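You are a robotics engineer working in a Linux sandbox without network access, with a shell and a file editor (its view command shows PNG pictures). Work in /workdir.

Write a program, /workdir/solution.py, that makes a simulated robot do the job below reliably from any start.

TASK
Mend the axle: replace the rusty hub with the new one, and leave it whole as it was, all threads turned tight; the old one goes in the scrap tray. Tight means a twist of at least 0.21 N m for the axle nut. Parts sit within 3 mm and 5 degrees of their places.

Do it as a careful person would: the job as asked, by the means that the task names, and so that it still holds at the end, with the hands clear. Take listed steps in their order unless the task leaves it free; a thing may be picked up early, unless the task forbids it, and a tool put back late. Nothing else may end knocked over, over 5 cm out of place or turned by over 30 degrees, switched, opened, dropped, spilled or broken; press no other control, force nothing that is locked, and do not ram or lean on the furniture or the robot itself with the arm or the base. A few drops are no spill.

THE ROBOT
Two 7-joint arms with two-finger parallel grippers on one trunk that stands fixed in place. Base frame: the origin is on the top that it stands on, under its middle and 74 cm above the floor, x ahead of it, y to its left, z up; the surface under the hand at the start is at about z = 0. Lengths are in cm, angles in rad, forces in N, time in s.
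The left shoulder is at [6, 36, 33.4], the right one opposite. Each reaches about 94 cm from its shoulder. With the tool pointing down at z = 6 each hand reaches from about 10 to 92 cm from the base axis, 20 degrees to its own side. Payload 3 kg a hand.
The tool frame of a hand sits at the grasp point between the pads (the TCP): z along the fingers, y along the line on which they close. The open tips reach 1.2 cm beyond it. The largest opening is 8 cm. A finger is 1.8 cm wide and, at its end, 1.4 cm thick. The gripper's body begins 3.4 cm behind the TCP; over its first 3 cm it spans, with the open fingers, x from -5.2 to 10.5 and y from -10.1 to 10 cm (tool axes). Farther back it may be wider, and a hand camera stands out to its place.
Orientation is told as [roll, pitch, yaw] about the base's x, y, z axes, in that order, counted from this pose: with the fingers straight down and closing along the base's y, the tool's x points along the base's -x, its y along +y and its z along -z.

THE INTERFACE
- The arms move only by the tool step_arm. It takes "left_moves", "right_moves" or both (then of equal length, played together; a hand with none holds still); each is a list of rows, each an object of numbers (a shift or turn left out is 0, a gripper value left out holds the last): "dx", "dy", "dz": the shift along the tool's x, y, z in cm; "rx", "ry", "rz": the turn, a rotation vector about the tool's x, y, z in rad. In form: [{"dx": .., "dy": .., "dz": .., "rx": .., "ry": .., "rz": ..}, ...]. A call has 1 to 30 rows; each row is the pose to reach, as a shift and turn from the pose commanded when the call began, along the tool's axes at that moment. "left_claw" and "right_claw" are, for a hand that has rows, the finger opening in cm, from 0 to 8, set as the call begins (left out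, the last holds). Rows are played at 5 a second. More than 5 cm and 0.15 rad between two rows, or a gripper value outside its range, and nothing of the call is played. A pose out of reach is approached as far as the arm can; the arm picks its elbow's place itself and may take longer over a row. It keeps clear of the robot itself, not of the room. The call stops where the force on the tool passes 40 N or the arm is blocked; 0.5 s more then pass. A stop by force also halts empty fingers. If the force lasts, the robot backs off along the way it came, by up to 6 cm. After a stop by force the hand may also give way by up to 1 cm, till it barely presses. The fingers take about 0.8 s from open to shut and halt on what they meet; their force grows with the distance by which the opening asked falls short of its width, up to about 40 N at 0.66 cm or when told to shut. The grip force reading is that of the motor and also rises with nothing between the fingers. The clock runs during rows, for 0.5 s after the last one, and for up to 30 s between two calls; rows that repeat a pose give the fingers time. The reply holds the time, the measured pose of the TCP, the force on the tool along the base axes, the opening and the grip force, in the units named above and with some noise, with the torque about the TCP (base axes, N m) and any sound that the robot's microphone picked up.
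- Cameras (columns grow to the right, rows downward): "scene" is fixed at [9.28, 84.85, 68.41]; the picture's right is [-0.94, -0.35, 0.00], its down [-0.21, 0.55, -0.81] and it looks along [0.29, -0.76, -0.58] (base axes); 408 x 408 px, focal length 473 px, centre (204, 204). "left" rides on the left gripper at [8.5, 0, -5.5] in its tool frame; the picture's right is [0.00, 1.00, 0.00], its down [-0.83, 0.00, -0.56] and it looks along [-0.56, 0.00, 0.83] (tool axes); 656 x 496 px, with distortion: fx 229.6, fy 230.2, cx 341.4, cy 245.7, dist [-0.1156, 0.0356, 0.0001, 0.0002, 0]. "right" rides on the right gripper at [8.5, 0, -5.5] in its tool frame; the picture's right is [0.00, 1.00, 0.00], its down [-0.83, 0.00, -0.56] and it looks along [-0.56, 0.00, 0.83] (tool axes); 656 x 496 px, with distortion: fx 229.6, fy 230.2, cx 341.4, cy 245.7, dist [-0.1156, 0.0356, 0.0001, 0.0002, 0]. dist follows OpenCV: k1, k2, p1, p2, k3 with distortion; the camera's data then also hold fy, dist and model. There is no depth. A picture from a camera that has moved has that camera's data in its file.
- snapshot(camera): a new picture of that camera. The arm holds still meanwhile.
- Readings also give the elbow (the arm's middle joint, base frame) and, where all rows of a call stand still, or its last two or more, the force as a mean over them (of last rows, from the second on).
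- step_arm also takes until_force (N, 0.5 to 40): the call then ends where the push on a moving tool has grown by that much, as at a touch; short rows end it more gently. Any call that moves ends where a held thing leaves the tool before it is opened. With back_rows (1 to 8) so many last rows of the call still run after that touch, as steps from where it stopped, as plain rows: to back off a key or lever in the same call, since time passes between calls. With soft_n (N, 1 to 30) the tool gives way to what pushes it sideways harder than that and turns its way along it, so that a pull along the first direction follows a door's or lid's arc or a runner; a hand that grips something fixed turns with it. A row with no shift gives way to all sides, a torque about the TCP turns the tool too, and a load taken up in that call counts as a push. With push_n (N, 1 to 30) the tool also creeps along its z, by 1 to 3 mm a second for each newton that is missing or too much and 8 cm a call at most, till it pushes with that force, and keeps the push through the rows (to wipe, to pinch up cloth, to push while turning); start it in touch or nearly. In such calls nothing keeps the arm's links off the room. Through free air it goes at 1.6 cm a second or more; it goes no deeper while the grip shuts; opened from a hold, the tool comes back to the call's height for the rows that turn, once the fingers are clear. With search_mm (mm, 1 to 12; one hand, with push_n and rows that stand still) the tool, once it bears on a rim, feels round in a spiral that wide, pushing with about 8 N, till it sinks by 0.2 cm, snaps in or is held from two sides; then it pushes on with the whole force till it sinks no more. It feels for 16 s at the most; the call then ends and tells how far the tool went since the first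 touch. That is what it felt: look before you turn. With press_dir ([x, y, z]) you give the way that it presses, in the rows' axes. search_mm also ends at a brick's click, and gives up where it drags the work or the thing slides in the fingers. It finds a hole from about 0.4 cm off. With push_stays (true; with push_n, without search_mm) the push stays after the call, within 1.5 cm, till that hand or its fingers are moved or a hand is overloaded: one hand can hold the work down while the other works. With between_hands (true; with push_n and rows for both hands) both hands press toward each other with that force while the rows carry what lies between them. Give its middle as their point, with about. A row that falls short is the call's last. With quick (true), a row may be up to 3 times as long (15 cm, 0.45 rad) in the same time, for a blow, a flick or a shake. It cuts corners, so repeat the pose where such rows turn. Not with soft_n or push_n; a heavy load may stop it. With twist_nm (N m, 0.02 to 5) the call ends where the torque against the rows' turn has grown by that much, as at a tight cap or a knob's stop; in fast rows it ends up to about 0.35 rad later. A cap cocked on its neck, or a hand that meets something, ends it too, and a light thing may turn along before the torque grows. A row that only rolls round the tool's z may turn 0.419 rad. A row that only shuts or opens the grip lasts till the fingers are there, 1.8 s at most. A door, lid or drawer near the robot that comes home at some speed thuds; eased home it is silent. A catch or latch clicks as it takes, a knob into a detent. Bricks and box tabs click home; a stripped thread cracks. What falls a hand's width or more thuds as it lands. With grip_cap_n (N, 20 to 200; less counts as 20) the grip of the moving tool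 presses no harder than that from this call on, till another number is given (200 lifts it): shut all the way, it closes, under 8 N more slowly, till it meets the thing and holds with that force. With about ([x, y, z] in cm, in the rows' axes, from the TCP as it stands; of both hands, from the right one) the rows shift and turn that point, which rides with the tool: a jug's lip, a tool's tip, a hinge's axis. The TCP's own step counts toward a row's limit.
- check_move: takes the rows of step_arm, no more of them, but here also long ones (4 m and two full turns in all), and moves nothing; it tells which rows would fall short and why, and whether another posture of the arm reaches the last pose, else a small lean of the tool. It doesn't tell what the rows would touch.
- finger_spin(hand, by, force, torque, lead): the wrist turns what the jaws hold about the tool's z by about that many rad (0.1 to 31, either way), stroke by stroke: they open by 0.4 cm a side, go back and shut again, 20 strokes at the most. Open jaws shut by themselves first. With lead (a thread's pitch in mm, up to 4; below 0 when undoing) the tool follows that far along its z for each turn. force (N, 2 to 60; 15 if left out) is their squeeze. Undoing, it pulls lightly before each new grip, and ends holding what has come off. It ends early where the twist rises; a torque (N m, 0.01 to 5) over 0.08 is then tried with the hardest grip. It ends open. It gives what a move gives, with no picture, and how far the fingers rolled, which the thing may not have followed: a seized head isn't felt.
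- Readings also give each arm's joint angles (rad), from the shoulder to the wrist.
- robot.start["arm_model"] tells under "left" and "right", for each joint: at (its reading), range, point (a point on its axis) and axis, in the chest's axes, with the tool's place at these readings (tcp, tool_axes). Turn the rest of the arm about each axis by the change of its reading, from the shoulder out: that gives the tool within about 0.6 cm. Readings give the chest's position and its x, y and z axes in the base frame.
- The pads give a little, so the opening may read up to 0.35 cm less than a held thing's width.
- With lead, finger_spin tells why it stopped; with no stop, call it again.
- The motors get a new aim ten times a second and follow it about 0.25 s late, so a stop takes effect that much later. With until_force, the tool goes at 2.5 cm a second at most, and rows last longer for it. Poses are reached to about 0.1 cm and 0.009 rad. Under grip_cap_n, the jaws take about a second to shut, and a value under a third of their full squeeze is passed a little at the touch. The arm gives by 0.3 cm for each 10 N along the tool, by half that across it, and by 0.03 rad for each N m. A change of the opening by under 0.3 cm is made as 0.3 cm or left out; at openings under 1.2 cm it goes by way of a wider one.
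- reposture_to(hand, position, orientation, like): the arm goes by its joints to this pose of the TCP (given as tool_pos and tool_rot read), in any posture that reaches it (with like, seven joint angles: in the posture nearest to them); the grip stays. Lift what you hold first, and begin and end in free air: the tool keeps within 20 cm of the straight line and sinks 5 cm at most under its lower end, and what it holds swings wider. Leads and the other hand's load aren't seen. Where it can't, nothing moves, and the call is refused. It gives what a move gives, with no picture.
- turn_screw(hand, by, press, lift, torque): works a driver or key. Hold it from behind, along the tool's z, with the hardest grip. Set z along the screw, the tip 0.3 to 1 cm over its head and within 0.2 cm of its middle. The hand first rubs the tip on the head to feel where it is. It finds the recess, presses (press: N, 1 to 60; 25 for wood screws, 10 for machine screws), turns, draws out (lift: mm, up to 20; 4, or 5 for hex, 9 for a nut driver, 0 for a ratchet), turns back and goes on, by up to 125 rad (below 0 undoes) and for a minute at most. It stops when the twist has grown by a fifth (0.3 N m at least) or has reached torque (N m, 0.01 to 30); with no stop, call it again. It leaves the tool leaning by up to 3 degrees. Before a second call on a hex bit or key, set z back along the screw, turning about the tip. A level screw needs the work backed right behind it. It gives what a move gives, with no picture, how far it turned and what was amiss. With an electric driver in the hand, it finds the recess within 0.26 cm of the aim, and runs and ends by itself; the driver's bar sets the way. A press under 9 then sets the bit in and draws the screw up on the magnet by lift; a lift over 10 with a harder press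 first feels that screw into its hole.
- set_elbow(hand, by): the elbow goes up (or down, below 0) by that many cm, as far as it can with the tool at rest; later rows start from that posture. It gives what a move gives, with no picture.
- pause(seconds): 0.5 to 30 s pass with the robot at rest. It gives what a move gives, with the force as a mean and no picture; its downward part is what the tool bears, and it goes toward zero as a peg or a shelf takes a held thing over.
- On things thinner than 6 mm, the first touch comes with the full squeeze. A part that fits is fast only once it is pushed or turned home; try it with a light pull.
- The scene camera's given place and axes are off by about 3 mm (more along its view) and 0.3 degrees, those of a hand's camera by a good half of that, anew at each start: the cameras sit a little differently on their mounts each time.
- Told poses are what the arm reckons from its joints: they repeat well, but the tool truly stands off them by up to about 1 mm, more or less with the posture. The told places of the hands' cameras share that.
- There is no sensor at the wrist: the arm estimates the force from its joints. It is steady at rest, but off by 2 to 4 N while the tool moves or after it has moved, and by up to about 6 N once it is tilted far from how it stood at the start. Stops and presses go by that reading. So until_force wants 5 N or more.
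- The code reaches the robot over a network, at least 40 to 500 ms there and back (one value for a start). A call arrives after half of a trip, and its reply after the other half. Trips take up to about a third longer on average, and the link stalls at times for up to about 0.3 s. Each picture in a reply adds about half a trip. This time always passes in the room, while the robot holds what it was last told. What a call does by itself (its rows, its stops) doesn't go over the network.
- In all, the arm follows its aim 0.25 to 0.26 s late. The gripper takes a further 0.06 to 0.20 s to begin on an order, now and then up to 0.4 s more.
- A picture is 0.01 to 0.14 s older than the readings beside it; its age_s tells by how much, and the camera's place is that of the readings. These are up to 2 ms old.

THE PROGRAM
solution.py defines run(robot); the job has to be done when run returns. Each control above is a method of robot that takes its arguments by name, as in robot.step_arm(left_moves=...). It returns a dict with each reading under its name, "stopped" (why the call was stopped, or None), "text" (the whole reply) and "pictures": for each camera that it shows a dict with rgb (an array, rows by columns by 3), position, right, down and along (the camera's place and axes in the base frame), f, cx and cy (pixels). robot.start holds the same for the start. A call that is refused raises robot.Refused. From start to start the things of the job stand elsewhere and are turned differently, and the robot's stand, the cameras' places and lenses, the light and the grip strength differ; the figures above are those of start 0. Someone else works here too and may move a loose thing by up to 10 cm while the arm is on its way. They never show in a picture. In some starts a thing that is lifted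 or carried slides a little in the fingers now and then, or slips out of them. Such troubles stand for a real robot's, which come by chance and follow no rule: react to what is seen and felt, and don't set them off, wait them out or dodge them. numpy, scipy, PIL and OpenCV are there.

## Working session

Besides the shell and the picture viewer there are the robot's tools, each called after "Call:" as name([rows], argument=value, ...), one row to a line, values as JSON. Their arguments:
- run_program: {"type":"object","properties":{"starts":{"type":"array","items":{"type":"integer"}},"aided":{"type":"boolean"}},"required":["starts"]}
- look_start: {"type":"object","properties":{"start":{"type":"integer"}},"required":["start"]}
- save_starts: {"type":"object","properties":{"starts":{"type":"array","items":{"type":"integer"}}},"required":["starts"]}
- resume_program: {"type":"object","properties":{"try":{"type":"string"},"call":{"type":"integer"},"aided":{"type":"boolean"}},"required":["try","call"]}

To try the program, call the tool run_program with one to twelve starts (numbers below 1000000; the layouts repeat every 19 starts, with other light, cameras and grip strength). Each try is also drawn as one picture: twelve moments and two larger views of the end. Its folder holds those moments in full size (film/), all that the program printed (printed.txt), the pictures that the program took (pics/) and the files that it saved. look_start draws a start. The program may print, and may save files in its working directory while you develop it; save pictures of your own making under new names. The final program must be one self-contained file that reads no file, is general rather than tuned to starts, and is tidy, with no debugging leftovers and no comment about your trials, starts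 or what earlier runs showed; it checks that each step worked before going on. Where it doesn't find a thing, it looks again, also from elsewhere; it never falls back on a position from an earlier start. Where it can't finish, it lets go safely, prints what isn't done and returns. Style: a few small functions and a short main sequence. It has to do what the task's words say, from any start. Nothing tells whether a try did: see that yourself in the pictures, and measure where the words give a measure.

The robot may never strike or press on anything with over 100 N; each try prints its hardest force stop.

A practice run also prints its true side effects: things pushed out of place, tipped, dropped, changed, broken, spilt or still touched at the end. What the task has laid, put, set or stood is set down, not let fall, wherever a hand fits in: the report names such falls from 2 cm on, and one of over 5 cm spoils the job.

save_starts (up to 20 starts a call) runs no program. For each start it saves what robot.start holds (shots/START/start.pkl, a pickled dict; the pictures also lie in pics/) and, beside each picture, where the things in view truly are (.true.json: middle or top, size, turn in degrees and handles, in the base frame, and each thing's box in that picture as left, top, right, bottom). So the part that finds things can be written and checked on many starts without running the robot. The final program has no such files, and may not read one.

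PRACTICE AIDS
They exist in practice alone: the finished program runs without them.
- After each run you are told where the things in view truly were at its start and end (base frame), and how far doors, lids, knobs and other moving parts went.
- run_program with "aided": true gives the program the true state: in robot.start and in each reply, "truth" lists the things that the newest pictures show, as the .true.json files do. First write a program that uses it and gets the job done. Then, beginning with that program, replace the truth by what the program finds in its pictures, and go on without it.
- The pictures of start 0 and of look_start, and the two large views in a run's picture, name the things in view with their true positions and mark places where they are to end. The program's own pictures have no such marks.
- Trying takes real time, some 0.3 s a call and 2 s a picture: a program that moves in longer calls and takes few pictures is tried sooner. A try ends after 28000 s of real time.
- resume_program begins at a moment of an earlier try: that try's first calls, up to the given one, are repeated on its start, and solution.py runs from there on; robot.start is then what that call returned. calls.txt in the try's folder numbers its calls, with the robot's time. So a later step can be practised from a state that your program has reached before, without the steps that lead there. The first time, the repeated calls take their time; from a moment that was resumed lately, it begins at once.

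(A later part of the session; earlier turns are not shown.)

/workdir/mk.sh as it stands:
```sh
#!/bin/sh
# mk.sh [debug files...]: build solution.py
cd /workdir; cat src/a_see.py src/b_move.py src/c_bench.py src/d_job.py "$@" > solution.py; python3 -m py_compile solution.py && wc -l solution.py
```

```bash
cd /workdir && cat src/d_job.py; cat src/z_debug.py; cat lg.sh sm.sh
```

```text
# ---------------------------------------------------------------- the job

CAMERA = (8.5, 0, -5.5)  # in the hand's frame
LOOK_LEAN = 0.6  # at this lean the camera looks straight down
LOOKOUTS = [(48, 45, 0.2), (50, 20, -0.3), (45, -12, -0.8), (26, 5, -1.0), (30, 30, -0.2)]  # x, y, yaw; left hand
MANNERS = [(0, False), (-0.3, False), (0.3, False), (0, True), (0.4, True), (-0.6, False), (0.6, False)]
SLACK = 2.8  # how much wider than a part the fingers open for it
TIGHT = 0.4  # N m
SPINS, TRIES = 6, 10


class Job:
    """The steps that the hands take on the bench. One hand works at a time while the other rests."""

    def __init__(self, robot):
        self.robot, self.bench = robot, Bench()
        self.hands = [Hand(robot, "left"), Hand(robot, "right")]
        self.hand, self.held, self.grip = self.hands[0], None, None  # grip: the held part's pose in the hand
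        self.studs = 0.0  # how the old hub was turned on the axle
        self.loose = set()  # which of the nut and the cap have been undone
        self.misses = []  # poses at which the last grasps failed

    # ------------------------------------------------------------ getting about

    def clearance(self, tool, things, shifts=np.zeros((1, 3))):
        """How far the hand and its load keep from everything, at this pose moved by each of the shifts."""
        points, radii = self.hand.balls(tool, min(self.hand.opening + SLACK * bool(self.held), 8))
        floor = (points[:, 2] - radii + 1.0).min() + shifts[:, 2]
        if self.held:
            load = hull(self.held, tool @ self.grip)[::2]
            points, radii = np.vstack([points, load]), np.r_[radii, np.zeros(len(load))]
        points = points + shifts[:, None]
        gaps = np.minimum(distance_to(things, points), self.bench.room.gap(points) - 1) - radii
        return np.minimum(gaps.min(1), 3 * floor)

    def travel(self, target):
        """Go to the target, as low as the things in between allow. Close to them the hand feels its way down."""
        hand, things, lifts = self.hand, self.bench.others(self.held), np.arange(0, 32, 0.5)
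        if hand.tangled() and not self.held:
            hand.untangle()
        path = [hand.aimed] + hand.route(target, 1.5)
        gaps = np.array([self.clearance(tool, things, lifts[:, None] * UP) for tool in path])
        need = lifts[np.argmax(gaps >= np.minimum(1.3, gaps.max(1, keepdims=True)), 1)]
        apart = abs(np.arange(len(path)) - np.arange(len(path))[:, None])
        arch = (ndimage.maximum_filter1d(need, 3) - 2.0 * apart).max(1)
        raised, stride = [shifted(tool, lift * UP) for tool, lift in zip(path, arch)], 1 if self.held else 2
        ending = [shifted(target, lift * UP) for lift in sorted({arch[-1], need[-1]}, reverse=True)]
        hand.go(*raised[stride * (arch[0] == 0):-1:stride], *ending, step=3.5)
        if need[-1] and hand.feel(target[2, 3], 0.45):
            raise Setback("the hand met something")
        hand.raise_elbow()

    def choose(self, poses, least, ignore=(), above=0.0):
        """The roomiest and handiest of these poses that has this clearance and is reached from above."""
        rated = []
        for tool in poses:
            gap = self.clearance(tool, self.bench.others(*ignore))[0]
            misses = sum(np.linalg.norm(difference(tool, miss) * [1, 1, 1, 4, 4, 4]) < 2 for miss in self.misses)
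            if gap > least and misses < 2:
                rated.append((min(gap, 2.5) + 4 * min(gap, 0) - self.hand.strain(tool) - 2 * misses, tool))
        rated.sort(key=lambda item: -item[0])
        return next((tool for _, tool in rated[:8] if self.hand.reaches(tool, above)), None)

    def hands_for(self, point, lean, first):
        """Both hands, the better one for working at this point and lean ahead of the other."""
        def strain(hand):
            return max(0, 33 - 26 * lean - hand.span(point), hand.span(point) - 72), hand is not first
        return sorted(self.hands, key=strain)

    def fitter(self, name):
        """The hand that takes this part off the axle or puts it on."""
        return self.hands_for(self.bench["axle"][:3, 3], PARTS[name].lean, self.hands[0])[0]

    def use(self, hand):
        """Go on with this hand."""
        if hand is not self.hand:
            self.travel(self.hand.rest)
            self.hand = hand
        if not hand.mount.any():
            self.calibrate()

    # ------------------------------------------------------------ looking

    def look_down(self, point, height):
        """A picture from straight above a point."""
        for hand in self.hands_for(point, LOOK_LEAN, self.hand):
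            self.use(hand)
            yaws = hand.yaw_at(point, np.arange(-2.4, 1.7, 0.4))
            for lift in (height, height + 8, height + 16):
                tool = self.choose([tool_pose(point + [2.5 * np.cos(yaw), 2.5 * np.sin(yaw), lift], yaw, LOOK_LEAN)
                                    for yaw in yaws], 1.0)
                if tool is not None:
                    self.travel(tool)
                    return hand.look()
        raise Setback("there is no place to look from")

    def look_round(self, point, radius):
        """Slanting pictures of something this big from three sides."""
        self.use(self.hands_for(point, 0.2, self.hand)[0])
        views = []
        for twist in (1.2, -0.7, -2.6)[::1 if self.hand.joints[6] > WRIST_MIDDLE else -1]:
            for back, size in ((4, 1), (0, 1), (8, 1.7), (0, 1.7), (-4, 1.7), (2, 2.6)):
                tools = [tool_pose(point + moved(pose(turn=yaw * UP), (-back, 0, (7 + radius) * size)), yaw)
                         for yaw in self.hand.yaw_at(point, twist + np.array([-0.5, 0, 0.5]))]
                tool = self.choose([tool for tool in tools if self.hand.stretch(tool) > 22
                                    and self.bench.room.in_sight(point, moved(tool, CAMERA))], 1.0)
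                if tool is not None:
                    self.travel(tool)
                    views.append(self.hand.look())
                    break
        return views

    def look_around(self, shift=0):
        """Pictures of the table from high above."""
        hand, views = self.hand, []
        for x, y, yaw in LOOKOUTS:
            tool = tool_pose((x + shift, y * hand.sign, 36), yaw * hand.sign, LOOK_LEAN)
            if not hand.reaches(tool, 0):
                continue
            if self.bench.room:
                self.travel(tool)
            else:
                hand.go(*hand.route(tool, 4.0))
            views.append(hand.look())
        return views

    def survey(self):
        """Find the axle, the new hub and the tray, and map the rest."""
        bench, views = self.bench, []
        wanted = {"rusty hub": [pose(HUB.seat * UP)], "new hub": [pose()], "tray": rests("tray")}
        self.hands[1].go(self.hands[1].rest)
        for shift in (0, -5, 5):
            views = self.look_around(shift)
            for name in wanted.keys() - bench.keys():
                match, place = bench.refine(name, search(name, wanted[name], TABLE, views)[0], views, 0.5)
                if match > LEAST_MATCH[name]:
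                    bench[name] = place
            if len(bench) == len(wanted):
                break
        else:
            raise GiveUp(f"not found: {', '.join(wanted.keys() - bench.keys())}")
        bench["rusty hub"][2, 3] = HUB.seat
        bench["axle"] = shifted(bench["rusty hub"], -HUB.seat * UP)
        bench["axle"] = best_turn("axle", bench, views)
        bench.update({name: bench.seat(name) for name in ("spacer", "nut", "cap")})
        bench.room = Room(views, bench)
        self.studs = heading(bench["rusty hub"][:3, 0]) - heading(bench["axle"][:3, 0])

    def calibrate(self):
        """Look at the axle from several sides, which tells its place and how the camera sits on the hand."""
        bench, views = self.bench, []
        above = bench["axle"][:3, 3] + 21 * UP
        for twist, lean in ((0, 0.55), (1.2, 0), (-2.0, 0), (-1.0, 0), (0, 0)):
            self.travel(tool_pose(above, self.hand.yaw_at(above, twist), lean))
            views.append(self.hand.look())
        places = fit(bench.stack(), bench, views, (0.5, 0.07, 0.0), [0.17] * 3 + [0.003] * 3)
        if edge_share("axle", bench | places, views) < 0.3:
            self.hand.mount[:] = 0
            raise Setback("the axle could not be measured")
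        bench.update(places)

    def measure_grip(self, view):
        """See how the held part sits in the fingers. Returns False if it is far from how it was taken."""
        name, things = self.held, self.bench | {self.held: self.hand.pose @ self.grip}
        things[name] = best_shift(name, things, [view], grid([0.0], [0.0], np.arange(-0.9, 0.5, 0.05)))
        things |= fit([name], things, [view], (0.1, 0.15, 0.03))
        seen = edge_share(name, things, [view]) > 0.3
        if seen:
            self.grip = np.linalg.inv(self.hand.pose) @ things[name]
        self.bench[name] = self.hand.pose @ self.grip
        return seen

    def check(self, name):
        """Look whether a thing is where it should be, and search for it if it isn't."""
        if name not in self.bench or not self.bench.measure(name, [self.hand.look()], 1.0):
            self.find(name)

    def find(self, name):
        """Search for a thing that has fallen or was moved: first near its last place, then all over the table."""
        bench, tried, best = self.bench, [], (LEAST_MATCH[name], None)
        last = bench.pop(name, self.hand.pose)[:3, 3] * [1, 1, 0]
        for hand, shift in ((None, 0), (self.hands[0], 0), (self.hands[1], 0), (self.hands[0], 5)):
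            self.use(hand or self.hand)
            self.hand.jaws(8)
            views = self.look_around(shift) if hand else [self.look_down(last, 26)]
            for spot in islice(bench.guesses(name, views, last, [] if shift else tried), 3):
                close = self.look_round(spot + middle(name, pose()), radius_of(name))
                if len(close) > 1:
                    best = max(best, bench.recognise(name, spot, close), key=lambda item: item[0])
                if best[0] > 1.3 * LEAST_MATCH[name]:
                    break
            if best[0] > (1 if hand else 1.3) * LEAST_MATCH[name]:
                bench[name] = best[1]
                return
        raise GiveUp(f"the {name} was not found")

    # ------------------------------------------------------------ handling

    def plan_grasp(self, name):
        """Take the hand that gets at a part. Returns its pose and the manner of the grasp."""
        bench, on_axle = self.bench, self.bench.on_axle(name)
        for hand in self.hands_for(bench[name][:3, 3], PARTS[name].lean, self.fitter(name)):
            self.use(hand)
            hand.jaws(2 * radius_of(name) + SLACK)
            for least, manner in product((0.1, -0.8), MANNERS):
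                tool = self.choose(grasps(name, bench[name], *manner), least, bench.stack() if on_axle else [name], 6)
                if tool is not None:
                    return tool, manner
        raise Setback("no hand can get at it")

    def reach_for(self, name):
        """Bring the open fingers around a part, correcting by sight on the way."""
        tool, manner = self.plan_grasp(name)
        self.misses.append(tool)
        bench, hand, on_axle = self.bench, self.hand, self.bench.on_axle(name)
        hover = max(hull(name, bench[name])[:, 2].max(), AXLE_TIP * on_axle) + 3.2 - tool[2, 3]
        hand.jaws(width(name, np.linalg.inv(tool) @ bench[name]) + SLACK)
        for height in (hover, 0):
            if height:
                self.travel(shifted(tool, height * UP))
            elif hand.feel(tool[2, 3], 0.45) and hand.pose[2, 3] > tool[2, 3] + 0.3:
                raise Setback("the fingers met something")
            view = hand.look()
            if on_axle:
                bench.measure_axle(view)
            if not bench.measure(name, [view], 1.5 if height and not on_axle else 0.5):
                raise Setback("it is no longer there")
            tool = min(grasps(name, bench[name], *manner), default=tool,
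                       key=lambda other: np.linalg.norm(difference(tool, other)[3:]))
            hand.aim(shifted(tool, height * UP))

    def take(self, name):
        """Grip a part and lift it clear; the nut is unscrewed."""
        self.reach_for(name)
        bench, hand = self.bench, self.hand
        grip = np.linalg.inv(hand.pose) @ bench[name]
        self.loose |= {name} & {"nut", "cap"}
        if name == "nut" and bench.over_axle(bench[name][:3, 3], 0.5) and upright(bench[name]):
            self.unscrew()
        else:
            hand.jaws(0)
        if abs(hand.opening - width(name, grip)) > 0.7:
            raise Setback("the fingers did not get hold of it")
        self.held, self.grip, self.misses = name, grip, []
        if bench.on_axle(name):
            hand.rise(1.0, step=0.15)
        self.lift()

    def unscrew(self):
        """Turn the nut off its thread. Near the thread's end, a light pull tells whether it is free."""
        hand, top = self.hand, THREAD_START + PARTS["nut"].grip
        hand.jaws(4.5)
        for _ in range(SPINS):
            if (hand.pose[2, 3] > top - 0.3 and hand.tug()) or hand.spin(-1, "come off"):
                return
        raise Setback("it does not come off its thread")

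    def tighten(self):
        """Turn the held nut down its thread till it is tight."""
        self.held, self.bench["nut"] = None, self.bench.seat("nut")
        if not any(self.hand.spin(1, "rose to the torque", torque=TIGHT) for _ in range(SPINS)):
            raise Setback("it does not get tight")

    def lift(self):
        """Raise the held part straight up, off the axle or the table."""
        self.bench[self.held] = self.hand.pose @ self.grip
        clear = AXLE_TIP + 1.3 - hull(self.held, self.bench[self.held])[:, 2].min()
        self.hand.rise(max(clear, 0.1) if self.bench.on_axle(self.held) else 1.5)

    def tilt_at(self, lean):
        """The held part's tilt at this lean of the hand."""
        tilt = tilt_of(tool_pose((0, 0, 0), 0, lean) @ self.grip)
        return min(tilt, np.pi - tilt) if PARTS[self.held].either_way else tilt

    def can_grasp(self, name, place):
        return any(self.clearance(tool, self.bench.others(name))[0] > 0.3 for tool in grasps(name, place))

    def carry(self, goals, height, ignore=()):
        """Bring the held part above the best place in the first group of goals that has one. Returns that place."""
        for group in goals:
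            tool = self.choose([goal @ np.linalg.inv(self.grip) for goal in group], -0.3, [self.held, *ignore], height)
            if tool is not None:
                self.travel(shifted(tool, height * UP))
                return tool @ self.grip
        raise Setback("the hand cannot get to its place")

    def release(self):
        """Open the fingers and raise them till they are above everything around them."""
        if self.held:
            self.bench[self.held], self.held = self.hand.pose @ self.grip, None
        self.hand.jaws(self.hand.opening + 1.6)
        lifts = np.arange(0, 20, 0.5)
        below = self.hand.pose[:3, 3] + grid([-3, 0, 3], [-3, 0, 3], [-2.8]) + lifts[:, None, None] * UP
        blocked = (distance_to(self.bench, below).min(1) < 0.3) | (below[:, 0, 2] < 0)
        self.hand.rise(lifts[blocked].max(initial=0) + 0.5)

    def set_down(self, spots):
        """Put the held part down on one of these spots, as upright as the hand can turn it."""
        name, hand = self.held, self.hand
        lean = min(np.linspace(*LEANS, 131), key=lambda lean: self.tilt_at(lean) + 0.1 * abs(lean))
        goals = [[resting(name, tool_pose(spot, yaw, lean) @ self.grip, spot) for yaw in around(16)] for spot in spots]
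        if self.tilt_at(lean) > 0.6:
            goals = [[goal for goal in group if self.can_grasp(name, settled(name, goal))] for group in goals] + goals
        goal = self.carry(goals, 1.5)
        self.measure_grip(hand.look())
        hand.aim(shifted(goal, 1.2 * UP) @ np.linalg.inv(self.grip))
        if not hand.feel(hand.pose[2, 3] - 2.5, 0.2):
            raise Setback("it did not come to stand")
        self.release()
        self.bench[name] = settled(name, shifted(goal, (self.bench[name] - goal)[:3, 3] * [1, 1, 0]))
        self.check(name)

    def free_spots(self):
        """A few spots on the table with room to put the held part down and to take it again, the best first."""
        name, bench, axle = self.held, self.bench, self.bench["axle"][:3, 3]
        spots = TABLE[::7][bench.room.bare_around(TABLE[::7]) > radius_of(name) + 3]
        spots = spots[distance_to(bench.others(name), spots) > radius_of(name) + 3]
        gaps = [self.clearance(tool_pose(axle + PARTS[name].grip * UP, yaw, PARTS[name].lean), bench.others(name),
                               spots - axle) for yaw in around(8)]
        merit = np.minimum(np.sort(gaps, 0)[-5:], 2.5).sum(0) + 0.5 * np.minimum(bench.room.bare_around(spots), 12)
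        merit += 0.5 * np.minimum(spots[:, 0] - 26, 0) - 0.12 * np.linalg.norm(spots - axle, axis=1)
        for hand in (self.hand, self.fitter(name)):
            merit += np.minimum(15 - abs(hand.span(spots) - 53), 0)
        for _ in range(4):
            best = spots[merit.argmax()]
            merit[np.linalg.norm(spots - best, axis=1) < 8] = -np.inf
            yield best

    def park(self):
        self.set_down(self.free_spots())

    def slide_on(self, name, depth):
        """Bring the held part down over the axle till its underside is at this height."""
        bench, hand = self.bench, self.hand
        turns = np.arange(4) * np.pi / 2 + self.studs if name == "new hub" else around(16)
        goals = [bench["axle"] @ pose(depth * UP, turn * UP) for turn in turns]
        goal, view = self.carry([goals], AXLE_TIP + 1.3 - depth, bench.stack()), hand.look()
        if not self.measure_grip(view):
            raise Setback("it sits askew in the fingers")
        bench.measure_axle(view, name)
        goal[:3, 3] = moved(bench["axle"], depth * UP)
        tool = goal @ np.linalg.inv(self.grip)
        hand.aim(shifted(tool, (AXLE_TIP + 0.6 - depth) * UP))
        hand.feel(tool[2, 3] - 0.5)
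        if hand.pose[2, 3] > tool[2, 3] + 0.3:
            hand.press(9, search_mm=4)
        if hand.pose[2, 3] > tool[2, 3] + 0.9:
            raise Setback("it does not go onto the axle")

    def press_home(self):
        """Press the held cap till it clicks."""
        for force in (20, 30):
            self.hand.press(force, rows=8)
            if "snap" in " ".join(self.hand.heard):
                return
        raise Setback("it does not click home")

    def recover(self, name, afresh=False):
        """After a setback: put down what the hand still holds, draw back, and see where the part is."""
        hand = self.hand
        lost = self.held and ("left the tool" in hand.stopped or abs(hand.opening - width(name, self.grip)) > 0.7)
        if self.held and not lost:
            self.lift()
        else:
            self.release()
        if afresh:
            hand.untangle()
        if self.held:
            self.park()
        if lost or afresh:
            self.find(name)
        else:
            self.check(name)

    def withdraw(self):
        """Put down whatever the hand still holds, here if nowhere else, and leave the work."""
        if self.held:
            with suppress(GiveUp, Setback, self.robot.Refused):
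                self.recover(self.held)
        with suppress(Setback, self.robot.Refused):
            if self.held:
                self.hand.feel(1.0)
                self.release()
            self.hand.rise(max(26 - self.hand.pose[2, 3], 0.1))

    # ------------------------------------------------------------ the steps; each says whether it is done

    def take_off(self, name):
        if self.bench[name][2, 3] > 0.3 or not upright(self.bench[name]):
            self.take(name)
            self.park()
        return self.bench[name][2, 3] <= 0.3 and upright(self.bench[name])

    def scrap(self, name):
        if not self.bench.in_tray(name):
            self.take(name)
            self.set_down([moved(self.bench["tray"], TRAY_FLOOR * UP)])
        self.look_down(self.bench["tray"][:3, 3], 22)
        self.check("tray")
        return self.bench.in_tray(name)

    def put_on(self, name):
        if self.bench.seated(name) and name not in self.loose:
            return True
        self.take(name)
        if self.hand is not self.fitter(name) or self.tilt_at(PARTS[name].lean) > 0.15:
            self.park()
            return False
        self.hand.heard.clear()
        self.slide_on(name, THREAD_START if name == "nut" else PARTS[name].seat)
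        if name == "cap":
            self.press_home()
        if name == "nut":
            self.tighten()
        self.loose.discard(name)
        self.release()
        self.check(name)
        return self.bench.seated(name)

    def keep_at(self, step, name):
        """Do a step; after a setback let go, look where the part is and do it again."""
        setbacks, pending = [], False
        for _ in range(TRIES):
            try:
                if pending:
                    self.recover(name, afresh=setbacks.count(setbacks[-1]) > 1)
                pending = False
                if step(name):
                    return
            except Setback as setback:
                print(f"{name}: {setback}")
                setbacks, pending = setbacks + [str(setback)], True
        raise GiveUp("it did not work in several tries")


def run(robot):
    job = Job(robot)
    steps = [(job.take_off, "cap"), (job.take_off, "nut"), (job.take_off, "spacer"), (job.scrap, "rusty hub"),
             (job.put_on, "new hub"), (job.put_on, "spacer"), (job.put_on, "nut"), (job.put_on, "cap")]
    try:
        job.survey()
        while steps:
            job.keep_at(*steps[0])
            steps.pop(0)
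        print("The axle is mended.")
    except (GiveUp, Setback, robot.Refused) as reason:
        print(f"Stopped: {reason}. Not done:", ", ".join(f"{step.__name__} {name}" for step, name in steps))
    job.withdraw()


# ======== debug wrapper (not part of the final program)
import pickle, time as _time
np.set_printoptions(precision=2, suppress=True, linewidth=220)
_NM = {'dust cap': 'cap', 'axle nut': 'nut', 'thrust spacer': 'spacer', 'rusty hub': 'rusty hub', 'new hub': 'new hub', 'scrap tray': 'tray'}
_LOG, _DEPTH, _S, _STACK = open("log.txt", "w", buffering=1), [0], dict(t=0, n=0, truth={}, job=None, shots=[]), []
def _log(*a): print(f"{_S['n']:3d} {_S['t']:6.1f}" + "  " * _DEPTH[0], *a, file=_LOG)
class _Counting:
    def __init__(s, r): s._r, s.start = r, r.start
    def __getattr__(s, k):
        def call(**a): _S['n'] += 1; return getattr(s._r, k)(**a)
        return call
class _Robot:
    def __init__(s, r): s._r, s.start, s.Refused = _Counting(r), r.start, r.Refused
    def __getattr__(s, k):
        def call(**a):
            hook = globals().get("_HOOK")
            r = hook(s._r, k, a) if hook else getattr(s._r, k)(**a)
            _S['t'] = r.get('time', _S['t']); j = _S['job']; sd = j.hand.side
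            for t in r.get('truth') or []:
                if t['name'] in _NM and k == 'snapshot': _S['truth'][_NM[t['name']]] = t
            if k == 'snapshot':
                p = dict(r['pictures'][a['camera']]); h = j.hand
                pickle.dump(dict(pic={q: v for q, v in p.items() if q != 'rgb'}, png=cv2.imencode('.png', p['rgb'])[1], truth=r.get('truth'), things=dict(j.bench), mount=h.mount.copy(), white=h.white / h.white[1], opening=h.opening, tool=h.pose, held=j.held, grip=j.grip, stack=list(_STACK), who=_S.get('who'), side=sd, studs=j.studs, group=_S.get('group')), open(f"v{_S['n']:03d}.pkl", "wb"))
                _log("snapshot")
            elif k == 'check_move':
                if "every row is in reach" not in r['text']: _log("check: NO", r['text'].split("\n")[-1][:130])
            else:
                ex = [l[:60] for l in r['text'].split("\n") if l.startswith(("heard", "fingers rolled")) or ("out of reach" in l and k != 'set_elbow')]
                o = {q: (len(v) if q.endswith('moves') else v) for q, v in a.items() if q not in ("press_dir", "hand", "force", "lead", "position", "orientation", "like")}
                _log(k[:4] + ('R' if sd == 'right' else ''), *[f"{q[-5:]}={v:.3g}" for q, v in o.items()], np.array(r[sd + '_tool_pos']), np.array(r[sd + '_tool_rot']), 'F', np.array(r[sd + '_wrist_force']).round(), 'op', r[sd + '_opening'], *(['q', np.array(r[sd + '_joint angles']).round(1)] if k != 'step_arm' or len(a.get(sd + '_moves', [])) > 12 else []), *ex, (r['stopped'] or '').split('hand): ')[-1][:60])
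            return r
        return call
def _vs(name):
    j, t = _S['job'], _S['truth'].get(name)
    if name not in j.bench: return f"(true {t.get('centre')} tilt {t.get('tilt')})" if t else ''
    p = j.bench[name]; m = middle(name, p)
    o = f"at {m} yaw {np.degrees(heading(p[:3, 0])):.0f} tilt {np.degrees(tilt_of(p)):.0f}"
    if t: o += f" ERR {m - (t.get('centre') or t['top'])} true tilt {t.get('tilt')} yaw {t['yaw']}"
    return o
def _wrap(cls, name):
    f = getattr(cls, name)
    def g(self, *a, **k):
        if cls is Job: _S['job'] = self
        j = _S['job']; who = a[0] if a and isinstance(a[0], str) else j.held
        if name == 'look_round': _S['group'] = (_S['n'], a[0])
        if who and name in ('find', 'take', 'check'): _S['who'] = who
        if name not in ('measure', 'measure_grip', 'measure_axle', 'look_round', 'refine', 'travel', 'lift', 'guesses', 'recognise', 'release', 'carry'): _log(">", name, who or '', _vs(who) if name in ('take',) else '')
        _DEPTH[0] += 1; _STACK.append(name); before = j.bench.get('axle'); g0 = j.grip
        try: r = f(self, *a, **k)
        except (Setback, GiveUp) as e:
            if not hasattr(e, 'told'): _log("SETBACK", e); e.told = 1
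            raise
        finally: _DEPTH[0] -= 1; _STACK.pop()
        if name == 'refine': _S['match'] = r[0]
        if name == 'refine' and 'measure' not in _STACK: _S.setdefault('refs', []).append(f"{r[0]:.2f}/{np.degrees(tilt_of(r[1])):.0f}")
        if name in ('recognise', 'survey'): _log("refines", *a[1:2], *_S.pop('refs', []), *([f"=> {r[0]:.2f}", middle(who, r[1]) if r[0] else '', len(a[2])] if name == 'recognise' else []))
        if name == 'measure': _log("measure", who, r, f"m={_S['match']:.2f}", _vs(who))
        if name == 'measure_grip': _log("grip", who, r, f"e={edge_share(who, j.bench, [a[0]]):.2f}", 'change', difference(g0, j.grip), _vs(who))
        if name in ('measure_axle', 'calibrate'): _log("axle", j.bench['axle'][:3, 3], difference(before, j.bench['axle'])[:3], j.hand.mount if name == 'calibrate' else '')
        if name in ('take_off', 'scrap', 'put_on', 'find'): _log("<", name, who, r, _vs(who), f"cpu {_time.process_time():.0f}")
        return r
    g.__name__ = name; setattr(cls, name, g)
for _n in "survey calibrate measure measure_axle measure_grip refine recognise look_round travel lift check find take carry release set_down slide_on press_home recover take_off scrap put_on turn_over".split():
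    for _c in (Job, Bench):
        if hasattr(_c, _n): _wrap(_c, _n)
_run = run
def run(robot):
    try: _run(_Robot(robot))
    finally: _log("END cpu", _time.process_time())
#!/bin/sh
# lg.sh run [grep -v pattern]: condensed log
grep -v "snapshot\|> release\|> carry\|_claw=[1-9]" /workdir/runs/$1/log.txt | sed 's/  */ /g; s/\[ /[/g; s/ \]/]/g; s/the force on the tool changed.*/TOUCH/; s/left hand would fall short: //; s/step moves/m/' | cut -c1-${2:-170}
#!/bin/sh
# sm.sh run [width]: events only
grep "SETBACK\|PRACTICE\|refines\|< \|False\|check: NO\|repo \|heard: \(thud\|crack\|clat\)\|out of reach\|END" /workdir/runs/$1/log.txt | grep -v "< take_off .* True\|< put_on .* True\|< scrap .* True\|slipped" | sed 's/  */ /g; s/\[ /[/g; s/ \]/]/g; s/ cpu [0-9]*$//; s/true tilt/T/; s/ yaw [-0-9.]*//g; s/^ *\([0-9]*\) [0-9.]* /\1 /; s/\(refines \[[^]]*\]\).* =>/\1 =>/; s/hand would fall short.*(row [0-9]*://; s/PRACTICE //' | awk '/check: NO/{n++; if(n>1) next} !/check: NO/{n=0} NR>1{print}' | cut -c1-${2:-120}
```

```bash
cd /workdir && ./mk.sh src/z_debug.py && ls runs | tail -3
```

```text
1290 solution.py
033_start92
033_start93
033_start94
```

Call:
run_program(starts=[79,80,94,82,91,81,95,102,104,106,107,108], aided=true)

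```text
start 79: the program ran to its end; ended at 948 s after 320 calls; force stops 0; side effects: none; picture: runs/034_start79/film.png
truly, at the start (base frame, cm): new hub middle [24.3, 32.6, 2.6], turned -122.0 degrees; dust cap middle [30.0, 9.0, 13.7], turned -90.0 degrees; rusty hub middle [30.0, 9.0, 8.8], turned -90.0 degrees; scrap tray top [41.4, -12.4, 0.4], turned -96.0 degrees; wheel hub leaflet middle [52.3, 32.9, 13.3], turned -85.0 degrees; rust loosener can middle [63.0, -34.0, 11.0], turned -110.0 degrees; scrap tray middle [41.4, -12.4, 1.8], turned -96.0 degrees
truly, at the end (base frame, cm): new hub middle [30.0, 9.0, 8.8], turned 176.0 degrees; dust cap middle [30.0, 9.0, 13.7], turned -82.0 degrees; rusty hub middle [41.0, -12.3, 3.0], turned -80.0 degrees; scrap tray top [41.4, -12.4, 0.4], turned -96.0 degrees; scrap tray middle [41.4, -12.4, 1.8], turned -96.0 degrees; wheel hub leaflet middle [52.3, 32.9, 13.3], turned -85.0 degrees
nut: it slipped out of the fingers
new hub: it slipped out of the fingers
The axle is mended.

start 80: the program ran to its end; ended at 767 s after 227 calls; force stops 0; side effects: none; picture: runs/034_start80/film.png
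truly, at the start (base frame, cm): new hub middle [38.5, 22.7, 2.6], turned 46.0 degrees; dust cap middle [35.0, 4.0, 13.7], turned -90.0 degrees; rusty hub middle [35.0, 4.0, 8.8], turned -90.0 degrees; rust loosener can middle [68.0, -39.0, 11.0], turned -110.0 degrees; wheel hub leaflet middle [59.4, 27.6, 13.3], turned -88.0 degrees; brake cleaner can middle [69.0, -48.0, 9.8], turned -78.0 degrees; oil bottle middle [68.0, -69.0, 11.2], turned -82.0 degrees
truly, at the end (base frame, cm): new hub middle [35.0, 4.0, 8.8], turned -1.0 degrees; dust cap middle [35.0, 4.0, 13.7], turned -101.0 degrees; rusty hub middle [31.7, -23.7, 3.0], turned -123.0 degrees; scrap tray top [31.2, -23.7, 0.4], turned -57.0 degrees; scrap tray middle [31.2, -23.7, 1.8], turned -57.0 degrees; wheel hub leaflet middle [59.4, 27.6, 13.3], turned -88.0 degrees
new hub: it is no longer there
The axle is mended.

start 94: the program ran to its end; ended at 781 s after 254 calls; force stops 0; side effects: none; picture: runs/034_start94/film.png
truly, at the start (base frame, cm): dust cap middle [30.0, 4.0, 13.7], turned -90.0 degrees; rusty hub middle [30.0, 4.0, 8.8], turned -90.0 degrees; scrap tray top [38.4, -17.6, 0.4], turned -87.0 degrees; rust loosener can middle [63.0, -39.0, 11.0], turned -110.0 degrees; wheel hub leaflet middle [52.6, 18.4, 13.3], turned -76.0 degrees; brake cleaner can middle [64.0, -48.0, 9.8], turned -78.0 degrees; scrap tray middle [38.4, -17.6, 1.8], turned -87.0 degrees
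truly, at the end (base frame, cm): new hub middle [30.0, 4.0, 8.8], turned 2.0 degrees; dust cap middle [30.0, 4.0, 13.7], turned -102.0 degrees; rusty hub middle [38.4, -17.5, 3.0], turned -124.0 degrees; scrap tray top [38.4, -17.6, 0.4], turned -87.0 degrees; wheel hub leaflet middle [54.4, 18.2, 13.3], turned -81.0 degrees; scrap tray middle [38.4, -17.6, 1.8], turned -87.0 degrees
spacer: it slipped out of the fingers
spacer: it slipped out of the fingers
The axle is mended.

start 82: the program ran to its end; ended at 678 s after 201 calls; force stops 0; side effects: none; picture: runs/034_start82/film.png
truly, at the start (base frame, cm): new hub middle [35.5, 29.2, 2.6], turned -89.0 degrees; dust cap middle [30.0, 9.0, 13.7], turned -90.0 degrees; rusty hub middle [30.0, 9.0, 8.8], turned -90.0 degrees; scrap tray top [25.2, -15.8, 0.4], turned -60.0 degrees; wheel hub leaflet middle [57.4, 33.7, 13.3], turned -96.0 degrees; rust loosener can middle [63.0, -34.0, 11.0], turned -110.0 degrees; brake cleaner can middle [64.0, -43.0, 9.8], turned -78.0 degrees
truly, at the end (base frame, cm): new hub middle [30.0, 9.0, 8.8], turned -90.0 degrees; dust cap middle [30.0, 9.0, 13.7], turned -82.0 degrees; rusty hub middle [25.0, -15.8, 3.0], turned -148.0 degrees; scrap tray top [25.2, -15.8, 0.4], turned -60.0 degrees; scrap tray middle [25.2, -15.8, 1.8], turned -60.0 degrees; wheel hub leaflet middle [57.4, 33.7, 13.3], turned -96.0 degrees
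The axle is mended.

start 91: the program ran to its end; ended at 654 s after 185 calls; force stops 0; side effects: none; picture: runs/034_start91/film.png
truly, at the start (base frame, cm): new hub middle [29.9, 24.9, 2.6], turned 113.0 degrees; dust cap middle [35.0, 4.0, 13.7], turned -90.0 degrees; rusty hub middle [35.0, 4.0, 8.8], turned -90.0 degrees; scrap tray top [41.9, -22.8, 0.4], turned -127.0 degrees; rust loosener can middle [68.0, -39.0, 11.0], turned -110.0 degrees; brake cleaner can middle [69.0, -48.0, 9.8], turned -78.0 degrees; wheel hub leaflet middle [54.7, 22.3, 13.3], turned -93.0 degrees; oil bottle middle [68.0, -69.0, 11.2], turned -82.0 degrees
truly, at the end (base frame, cm): new hub middle [35.0, 4.0, 8.8], turned 92.0 degrees; dust cap middle [35.0, 4.0, 13.7], turned -79.0 degrees; rusty hub middle [41.8, -22.6, 3.0], turned -147.0 degrees; scrap tray top [41.9, -22.8, 0.4], turned -127.0 degrees; wheel hub leaflet middle [54.7, 22.3, 13.3], turned -93.0 degrees; scrap tray middle [41.9, -22.8, 1.8], turned -127.0 degrees
The axle is mended.

start 81: the program ran to its end; ended at 771 s after 215 calls; force stops 0; side effects: none; picture: runs/034_start81/film.png
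truly, at the start (base frame, cm): new hub middle [44.6, 18.3, 2.6], turned -105.0 degrees; dust cap middle [27.6, 6.4, 13.7], turned -135.0 degrees; rusty hub middle [27.6, 6.4, 8.8], turned -135.0 degrees; scrap tray top [24.2, -17.2, 0.4], turned -100.0 degrees; wheel hub leaflet middle [63.6, 4.7, 13.3], turned -133.0 degrees; scrap tray middle [24.2, -17.2, 1.8], turned -100.0 degrees; washer fluid pitcher middle [40.4, 58.7, 7.5], turned -130.0 degrees
truly, at the end (base frame, cm): new hub middle [27.6, 6.3, 8.8], turned -43.0 degrees; dust cap middle [27.6, 6.4, 13.7], turned -124.0 degrees; rusty hub middle [24.2, -17.0, 3.0], turned -170.0 degrees; scrap tray top [24.2, -17.2, 0.4], turned -100.0 degrees; scrap tray middle [24.2, -17.2, 1.8], turned -100.0 degrees; wheel hub leaflet middle [63.6, 4.7, 13.3], turned -133.0 degrees; rust loosener can middle [20.5, -47.4, 11.0], turned -155.0 degrees; brake cleaner can middle [14.8, -54.4, 9.8], turned -123.0 degrees
new hub: it is no longer there
The axle is mended.

start 95: the program ran to its end; ended at 696 s after 212 calls; force stops 0; side effects: none; picture: runs/034_start95/film.png
truly, at the start (base frame, cm): new hub middle [38.3, 37.5, 2.6], turned 101.0 degrees; dust cap middle [35.0, 14.0, 13.7], turned -90.0 degrees; rusty hub middle [35.0, 14.0, 8.8], turned -90.0 degrees; scrap tray top [26.4, -10.0, 0.4], turned -105.0 degrees; wheel hub leaflet middle [62.7, 27.0, 13.3], turned -88.0 degrees; rust loosener can middle [68.0, -29.0, 11.0], turned -110.0 degrees
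truly, at the end (base frame, cm): new hub middle [35.0, 14.0, 8.8], turned -2.0 degrees; dust cap middle [35.0, 14.0, 13.7], turned -81.0 degrees; rusty hub middle [26.4, -9.9, 3.0], turned -79.0 degrees; scrap tray top [26.4, -10.0, 0.4], turned -105.0 degrees; wheel hub leaflet middle [62.7, 27.0, 13.3], turned -88.0 degrees; scrap tray middle [26.4, -10.0, 1.8], turned -105.0 degrees
new hub: it is no longer there
The axle is mended.

start 102: the program ran to its end; ended at 1253 s after 472 calls; force stops 0; side effects: none; picture: runs/034_start102/film.png
truly, at the start (base frame, cm): new hub middle [29.5, 34.3, 2.6], turned 39.0 degrees; dust cap middle [30.0, 9.0, 13.7], turned -90.0 degrees; rusty hub middle [30.0, 9.0, 8.8], turned -90.0 degrees; scrap tray top [35.9, -15.4, 0.4], turned -102.0 degrees; wheel hub leaflet middle [55.4, 32.7, 13.3], turned -94.0 degrees; rust loosener can middle [63.0, -34.0, 11.0], turned -110.0 degrees; scrap tray middle [35.9, -15.4, 1.8], turned -102.0 degrees; brake cleaner can middle [64.0, -43.0, 9.8], turned -78.0 degrees
truly, at the end (base frame, cm): new hub middle [30.0, 9.0, 8.8], turned -89.0 degrees; dust cap middle [46.3, -0.4, 2.2], turned -102.0 degrees; rusty hub middle [35.8, -15.5, 3.0], turned -125.0 degrees; scrap tray top [35.9, -15.4, 0.4], turned -102.0 degrees; scrap tray middle [35.9, -15.4, 1.8], turned -102.0 degrees; rust loosener can middle [63.0, -34.0, 11.0], turned -110.0 degrees
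nut: it slipped out of the fingers
nut: no hand can get at it
nut: no hand can get at it
Stopped: the nut was not found. Not done: put_on nut, put_on cap

start 104: the program ran to its end; ended at 664 s after 206 calls; force stops 0; side effects: none; picture: runs/034_start104/film.png
truly, at the start (base frame, cm): new hub middle [33.5, 40.9, 2.6], turned 100.0 degrees; dust cap middle [30.0, 19.0, 13.7], turned -90.0 degrees; rusty hub middle [30.0, 19.0, 8.8], turned -90.0 degrees; wheel hub leaflet middle [56.3, 30.8, 13.3], turned -89.0 degrees; rust loosener can middle [63.0, -24.0, 11.0], turned -110.0 degrees
truly, at the end (base frame, cm): new hub middle [30.0, 19.0, 8.8], turned 1.0 degrees; thrust spacer middle [30.0, 18.9, 11.9], turned -102.0 degrees; dust cap middle [30.0, 19.0, 13.7], turned -103.0 degrees; rusty hub middle [19.5, -10.1, 3.0], turned -80.0 degrees; scrap tray top [19.9, -10.1, 0.4], turned -121.0 degrees; wheel hub leaflet middle [56.3, 30.8, 13.3], turned -89.0 degrees; scrap tray middle [19.9, -10.1, 1.8], turned -121.0 degrees
The axle is mended.

start 106: the program ran to its end; ended at 688 s after 211 calls; force stops 0; side effects: none; picture: runs/034_start106/film.png
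truly, at the start (base frame, cm): new hub middle [32.0, 32.1, 2.6], turned 7.0 degrees; dust cap middle [35.0, 14.0, 13.7], turned -90.0 degrees; rusty hub middle [35.0, 14.0, 8.8], turned -90.0 degrees; scrap tray top [24.1, -15.2, 0.4], turned -120.0 degrees; rust loosener can middle [68.0, -29.0, 11.0], turned -110.0 degrees; wheel hub leaflet middle [58.5, 48.4, 13.3], turned -89.0 degrees; brake cleaner can middle [69.0, -38.0, 9.8], turned -78.0 degrees
truly, at the end (base frame, cm): new hub middle [35.0, 14.0, 8.8], turned 88.0 degrees; dust cap middle [35.0, 14.0, 13.7], turned -56.0 degrees; rusty hub middle [23.8, -15.2, 3.0], turned -147.0 degrees; scrap tray top [24.1, -15.2, 0.4], turned -120.0 degrees; scrap tray middle [24.1, -15.2, 1.8], turned -120.0 degrees; wheel hub leaflet middle [58.5, 48.4, 13.3], turned -89.0 degrees
nut: it slipped out of the fingers
The axle is mended.

start 107: the program ran to its end; ended at 667 s after 195 calls; force stops 0; side effects: none; picture: runs/034_start107/film.png
truly, at the start (base frame, cm): new hub middle [38.2, 48.4, 2.6], turned 155.0 degrees; dust cap middle [35.0, 14.0, 13.7], turned -90.0 degrees; rusty hub middle [35.0, 14.0, 8.8], turned -90.0 degrees; scrap tray top [22.5, -9.5, 0.4], turned -84.0 degrees; rust loosener can middle [68.0, -29.0, 11.0], turned -110.0 degrees; wheel hub leaflet middle [60.0, 42.1, 13.3], turned -92.0 degrees
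truly, at the end (base frame, cm): new hub middle [35.0, 14.0, 8.8], turned 89.0 degrees; dust cap middle [35.0, 14.0, 13.7], turned -79.0 degrees; rusty hub middle [22.4, -9.5, 3.0], turned -146.0 degrees; scrap tray top [22.5, -9.5, 0.4], turned -84.0 degrees; scrap tray middle [22.5, -9.5, 1.8], turned -84.0 degrees; wheel hub leaflet middle [60.0, 42.1, 13.3], turned -92.0 degrees
The axle is mended.

start 108: the program ran to its end; ended at 652 s after 193 calls; force stops 0; side effects: none; picture: runs/034_start108/film.png
truly, at the start (base frame, cm): new hub middle [28.2, 31.8, 2.6], turned 18.0 degrees; dust cap middle [35.0, 9.0, 13.7], turned -90.0 degrees; rusty hub middle [35.0, 9.0, 8.8], turned -90.0 degrees; wheel hub leaflet middle [56.0, 25.6, 13.3], turned -84.0 degrees; rust loosener can middle [68.0, -34.0, 11.0], turned -110.0 degrees
truly, at the end (base frame, cm): new hub middle [35.0, 9.0, 8.8], turned 1.0 degrees; dust cap middle [35.0, 9.0, 13.7], turned -82.0 degrees; rusty hub middle [23.7, -14.1, 3.0], turned -79.0 degrees; scrap tray top [23.8, -14.3, 0.4], turned -68.0 degrees; wheel hub leaflet middle [56.0, 25.6, 13.3], turned -84.0 degrees; scrap tray middle [23.8, -14.3, 1.8], turned -68.0 degrees
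The axle is mended.
```

```bash
cd /workdir && for s in 102 94 79 106; do echo "== $s"; ./sm.sh 034_start$s 150; done
```

```text
== 102
158 step moves=24 [32.9 27.8 12.25] [0. -0. -0.39] F [-2. 0. -2.] op 0.0 q [-0.5 -0.5 1.2 3. 1. 0.6 -0.7] heard: thud the held thing left the tool; th
176 refines [36.5 37.5 0.] => 0.79 [36.46 37.63 0.63] 3
176 < find nut None at [36.46 37.63 0.63] tilt 0 ERR [0.06 0.03 -0.07] T 180
199 measure nut False m=0.32 at [30.08 8.93 12.95] tilt 0 ERR [0.08 -0.07 -0.05] T 180
212 refines [30.08 8.93 12.3] => 0.49 [30.09 9.04 12.98] 3
222 refines [32.05 6.89 0.8] => 0.51 [30.06 8.98 13.01] 3
232 refines [29.15 -6.74 0.4] => 0.52 [30.1 -5.05 1.92] 3
233 check: NO left  joint 2, 7 at its end (1 is at the shoulder); short by 3.5 cm and 1.606 rad; another 
255 refines [39.24 -7.41 0.4] => 0.50 [36.96 -6.47 1.72] 3
264 refines [42.46 -13.75 0.4] => 0.25 [43.34 -13.84 4.25] 3
273 refines [44.27 -17.21 0.4] => 0.31 [45.19 -15.13 1.96] 3
273 < find nut None at [30.1 -5.05 1.92] tilt 90 ERR [0.1 -14.05 -11.08] T 180
273 < put_on nut False at [30.1 -5.05 1.92] tilt 90 ERR [0.1 -14.05 -11.08] T 180
290 SETBACK no hand can get at it
298 SETBACK no hand can get at it
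316 refines [30.94 -5.6 0.4] => 0.33 [33.15 -4.79 1.37] 3
325 refines [33.87 -6.24 0.4] => 0.24 [34.83 -8.78 1.63] 3
334 refines [36.31 -6.77 0.4] => 0.27 [34.58 -8.7 1.8] 3
363 refines [39.24 -7.41 0.4] => 0.45 [37.86 -6.72 1.67] 3
372 refines [28.51 -9.67 0.4] => 0.26 [31.04 -11.46 2.1] 3
381 refines [44.27 -17.21 0.4] => 0.41 [42.35 -19.4 2.04] 3
410 refines [27.23 -15.53 0.4] => 0.32 [27.83 -12.31 1.99] 3
419 refines [27.87 -12.6 0.4] => 0.27 [28.99 -14.34 4.58] 3
428 refines [45.44 -11.84 0.4] => 0.31 [45.16 -14.95 1.85] 3
437 check: NO left  the arm is stretched; short by 3.1 cm and 0.052 rad; no clear posture reaches the las
453 refines [28.62 -9.18 0.4] => 0.34 [27.71 -12.36 1.89] 3
462 refines [27.98 -12.12 0.4] => 0.27 [31. -11.94 1.92] 3
471 refines [35.82 -6.67 0.4] => 0.49 [34.05 -5.87 1.9] 3
471 SETBACK the nut was not found
472 END cpu 102.836166214
== 94
150 step moves=24 [49.19 50.47 24.35] [0. -0. 0.88] F [-1. -0. -1.] op 0.0 q [-0. -0.2 -0.3 2.5 -0.1 0.8 0.6] heard: thud the held thing left the tool
165 refines [50. 53. 0.] => 0.77 [49.93 52.72 0.48] 3
165 < find spacer None at [49.93 52.72 0.48] tilt 0 ERR [-0.07 -0.08 -0.02] T 0
176 step moves=24 [47.89 47.63 24.02] [-0. -0. -0.46] F [-2. 0. -0.] op 0.0 q [-0.1 -0.2 -0.2 2.6 -0.1 0.8 -0.7] heard: thud the held thing left the t
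181 repo [59.97 24.01 43.] [0. 0. 0.] F [-2. -1. -1.] op 1.61 q [0.1 -0. 0.1 1.9 0. 1.3 0.2] 
194 refines [50. 49.5 0.] => 0.77 [49.99 49.61 0.47] 3
194 < find spacer None at [49.99 49.61 0.47] tilt 0 ERR [-0.01 -0.09 -0.03] T 0
254 END cpu 28.229879026
== 79
67 repo [59.98 24.04 43.] [0. 0. 0.01] F [-1. 0. -0.] op 7.99 q [-0.3 -0. 0.5 1.9 0. 1.3 0.2] 
80 refines [26. -18.5 0.] => 0.81 [25.97 -18.49 0.69] 3
80 < find nut None at [25.97 -18.49 0.69] tilt 0 ERR [-0.03 0.11 -0.01] T 180
165 refines [25.5 29.5 0.] => 0.99 [25.63 29.56 2.66] 3
165 < find new hub None at [25.63 29.56 2.66] tilt 0 ERR [0.03 0.06 0.06] T 0
226 measure nut False m=0.32 at [30.04 9.04 12.95] tilt 0 ERR [0.04 0.04 -0.05] T 180
240 refines [32.88 -9.72 -0.02] => 0.24 [33.05 -7.67 1.57] 3
251 refines [30.04 9.04 14.4] => 0.57 [29.97 9.08 12.93] 3
260 refines [30.99 6.52 0.8] => 0.57 [29.97 9.06 12.95] 3
261 check: NO left  joint 2, 7 at its end (1 is at the shoulder); short by 2.5 cm and 1.588 rad; another 
283 refines [36. -3. 0.] => 0.34 [36.86 -2.67 1.44] 3
292 refines [41.11 -3.59 -0.02] => 0.43 [39.79 -3.3 1.58] 3
301 refines [37.74 -6.74 -0.02] => 0.33 [40.08 -5.44 1.51] 3
301 < find nut None at [29.97 9.06 12.95] tilt 0 ERR [-0.03 0.06 -0.05] T 180
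320 END cpu 66.95717848
== 106
59 step moves=19 [47.49 12.04 8.59] [0.01 0.01 0.82] F [-1. 2. 1.] op 0.0 q [0.1 0.3 0.4 2.5 -0.3 0.4 1.5] heard: thud the held thing left the tool; t
75 refines [46. 13. 0.] => 0.89 [45.99 12.89 0.67] 3
75 < find nut None at [45.99 12.89 0.67] tilt 0 ERR [-0.01 -0.01 -0.03] T 0
170 < put_on nut False at [53.91 10.84 0.68] tilt 0 ERR [0.01 -0.06 -0.02] T 0
211 END cpu 25.43489435
```

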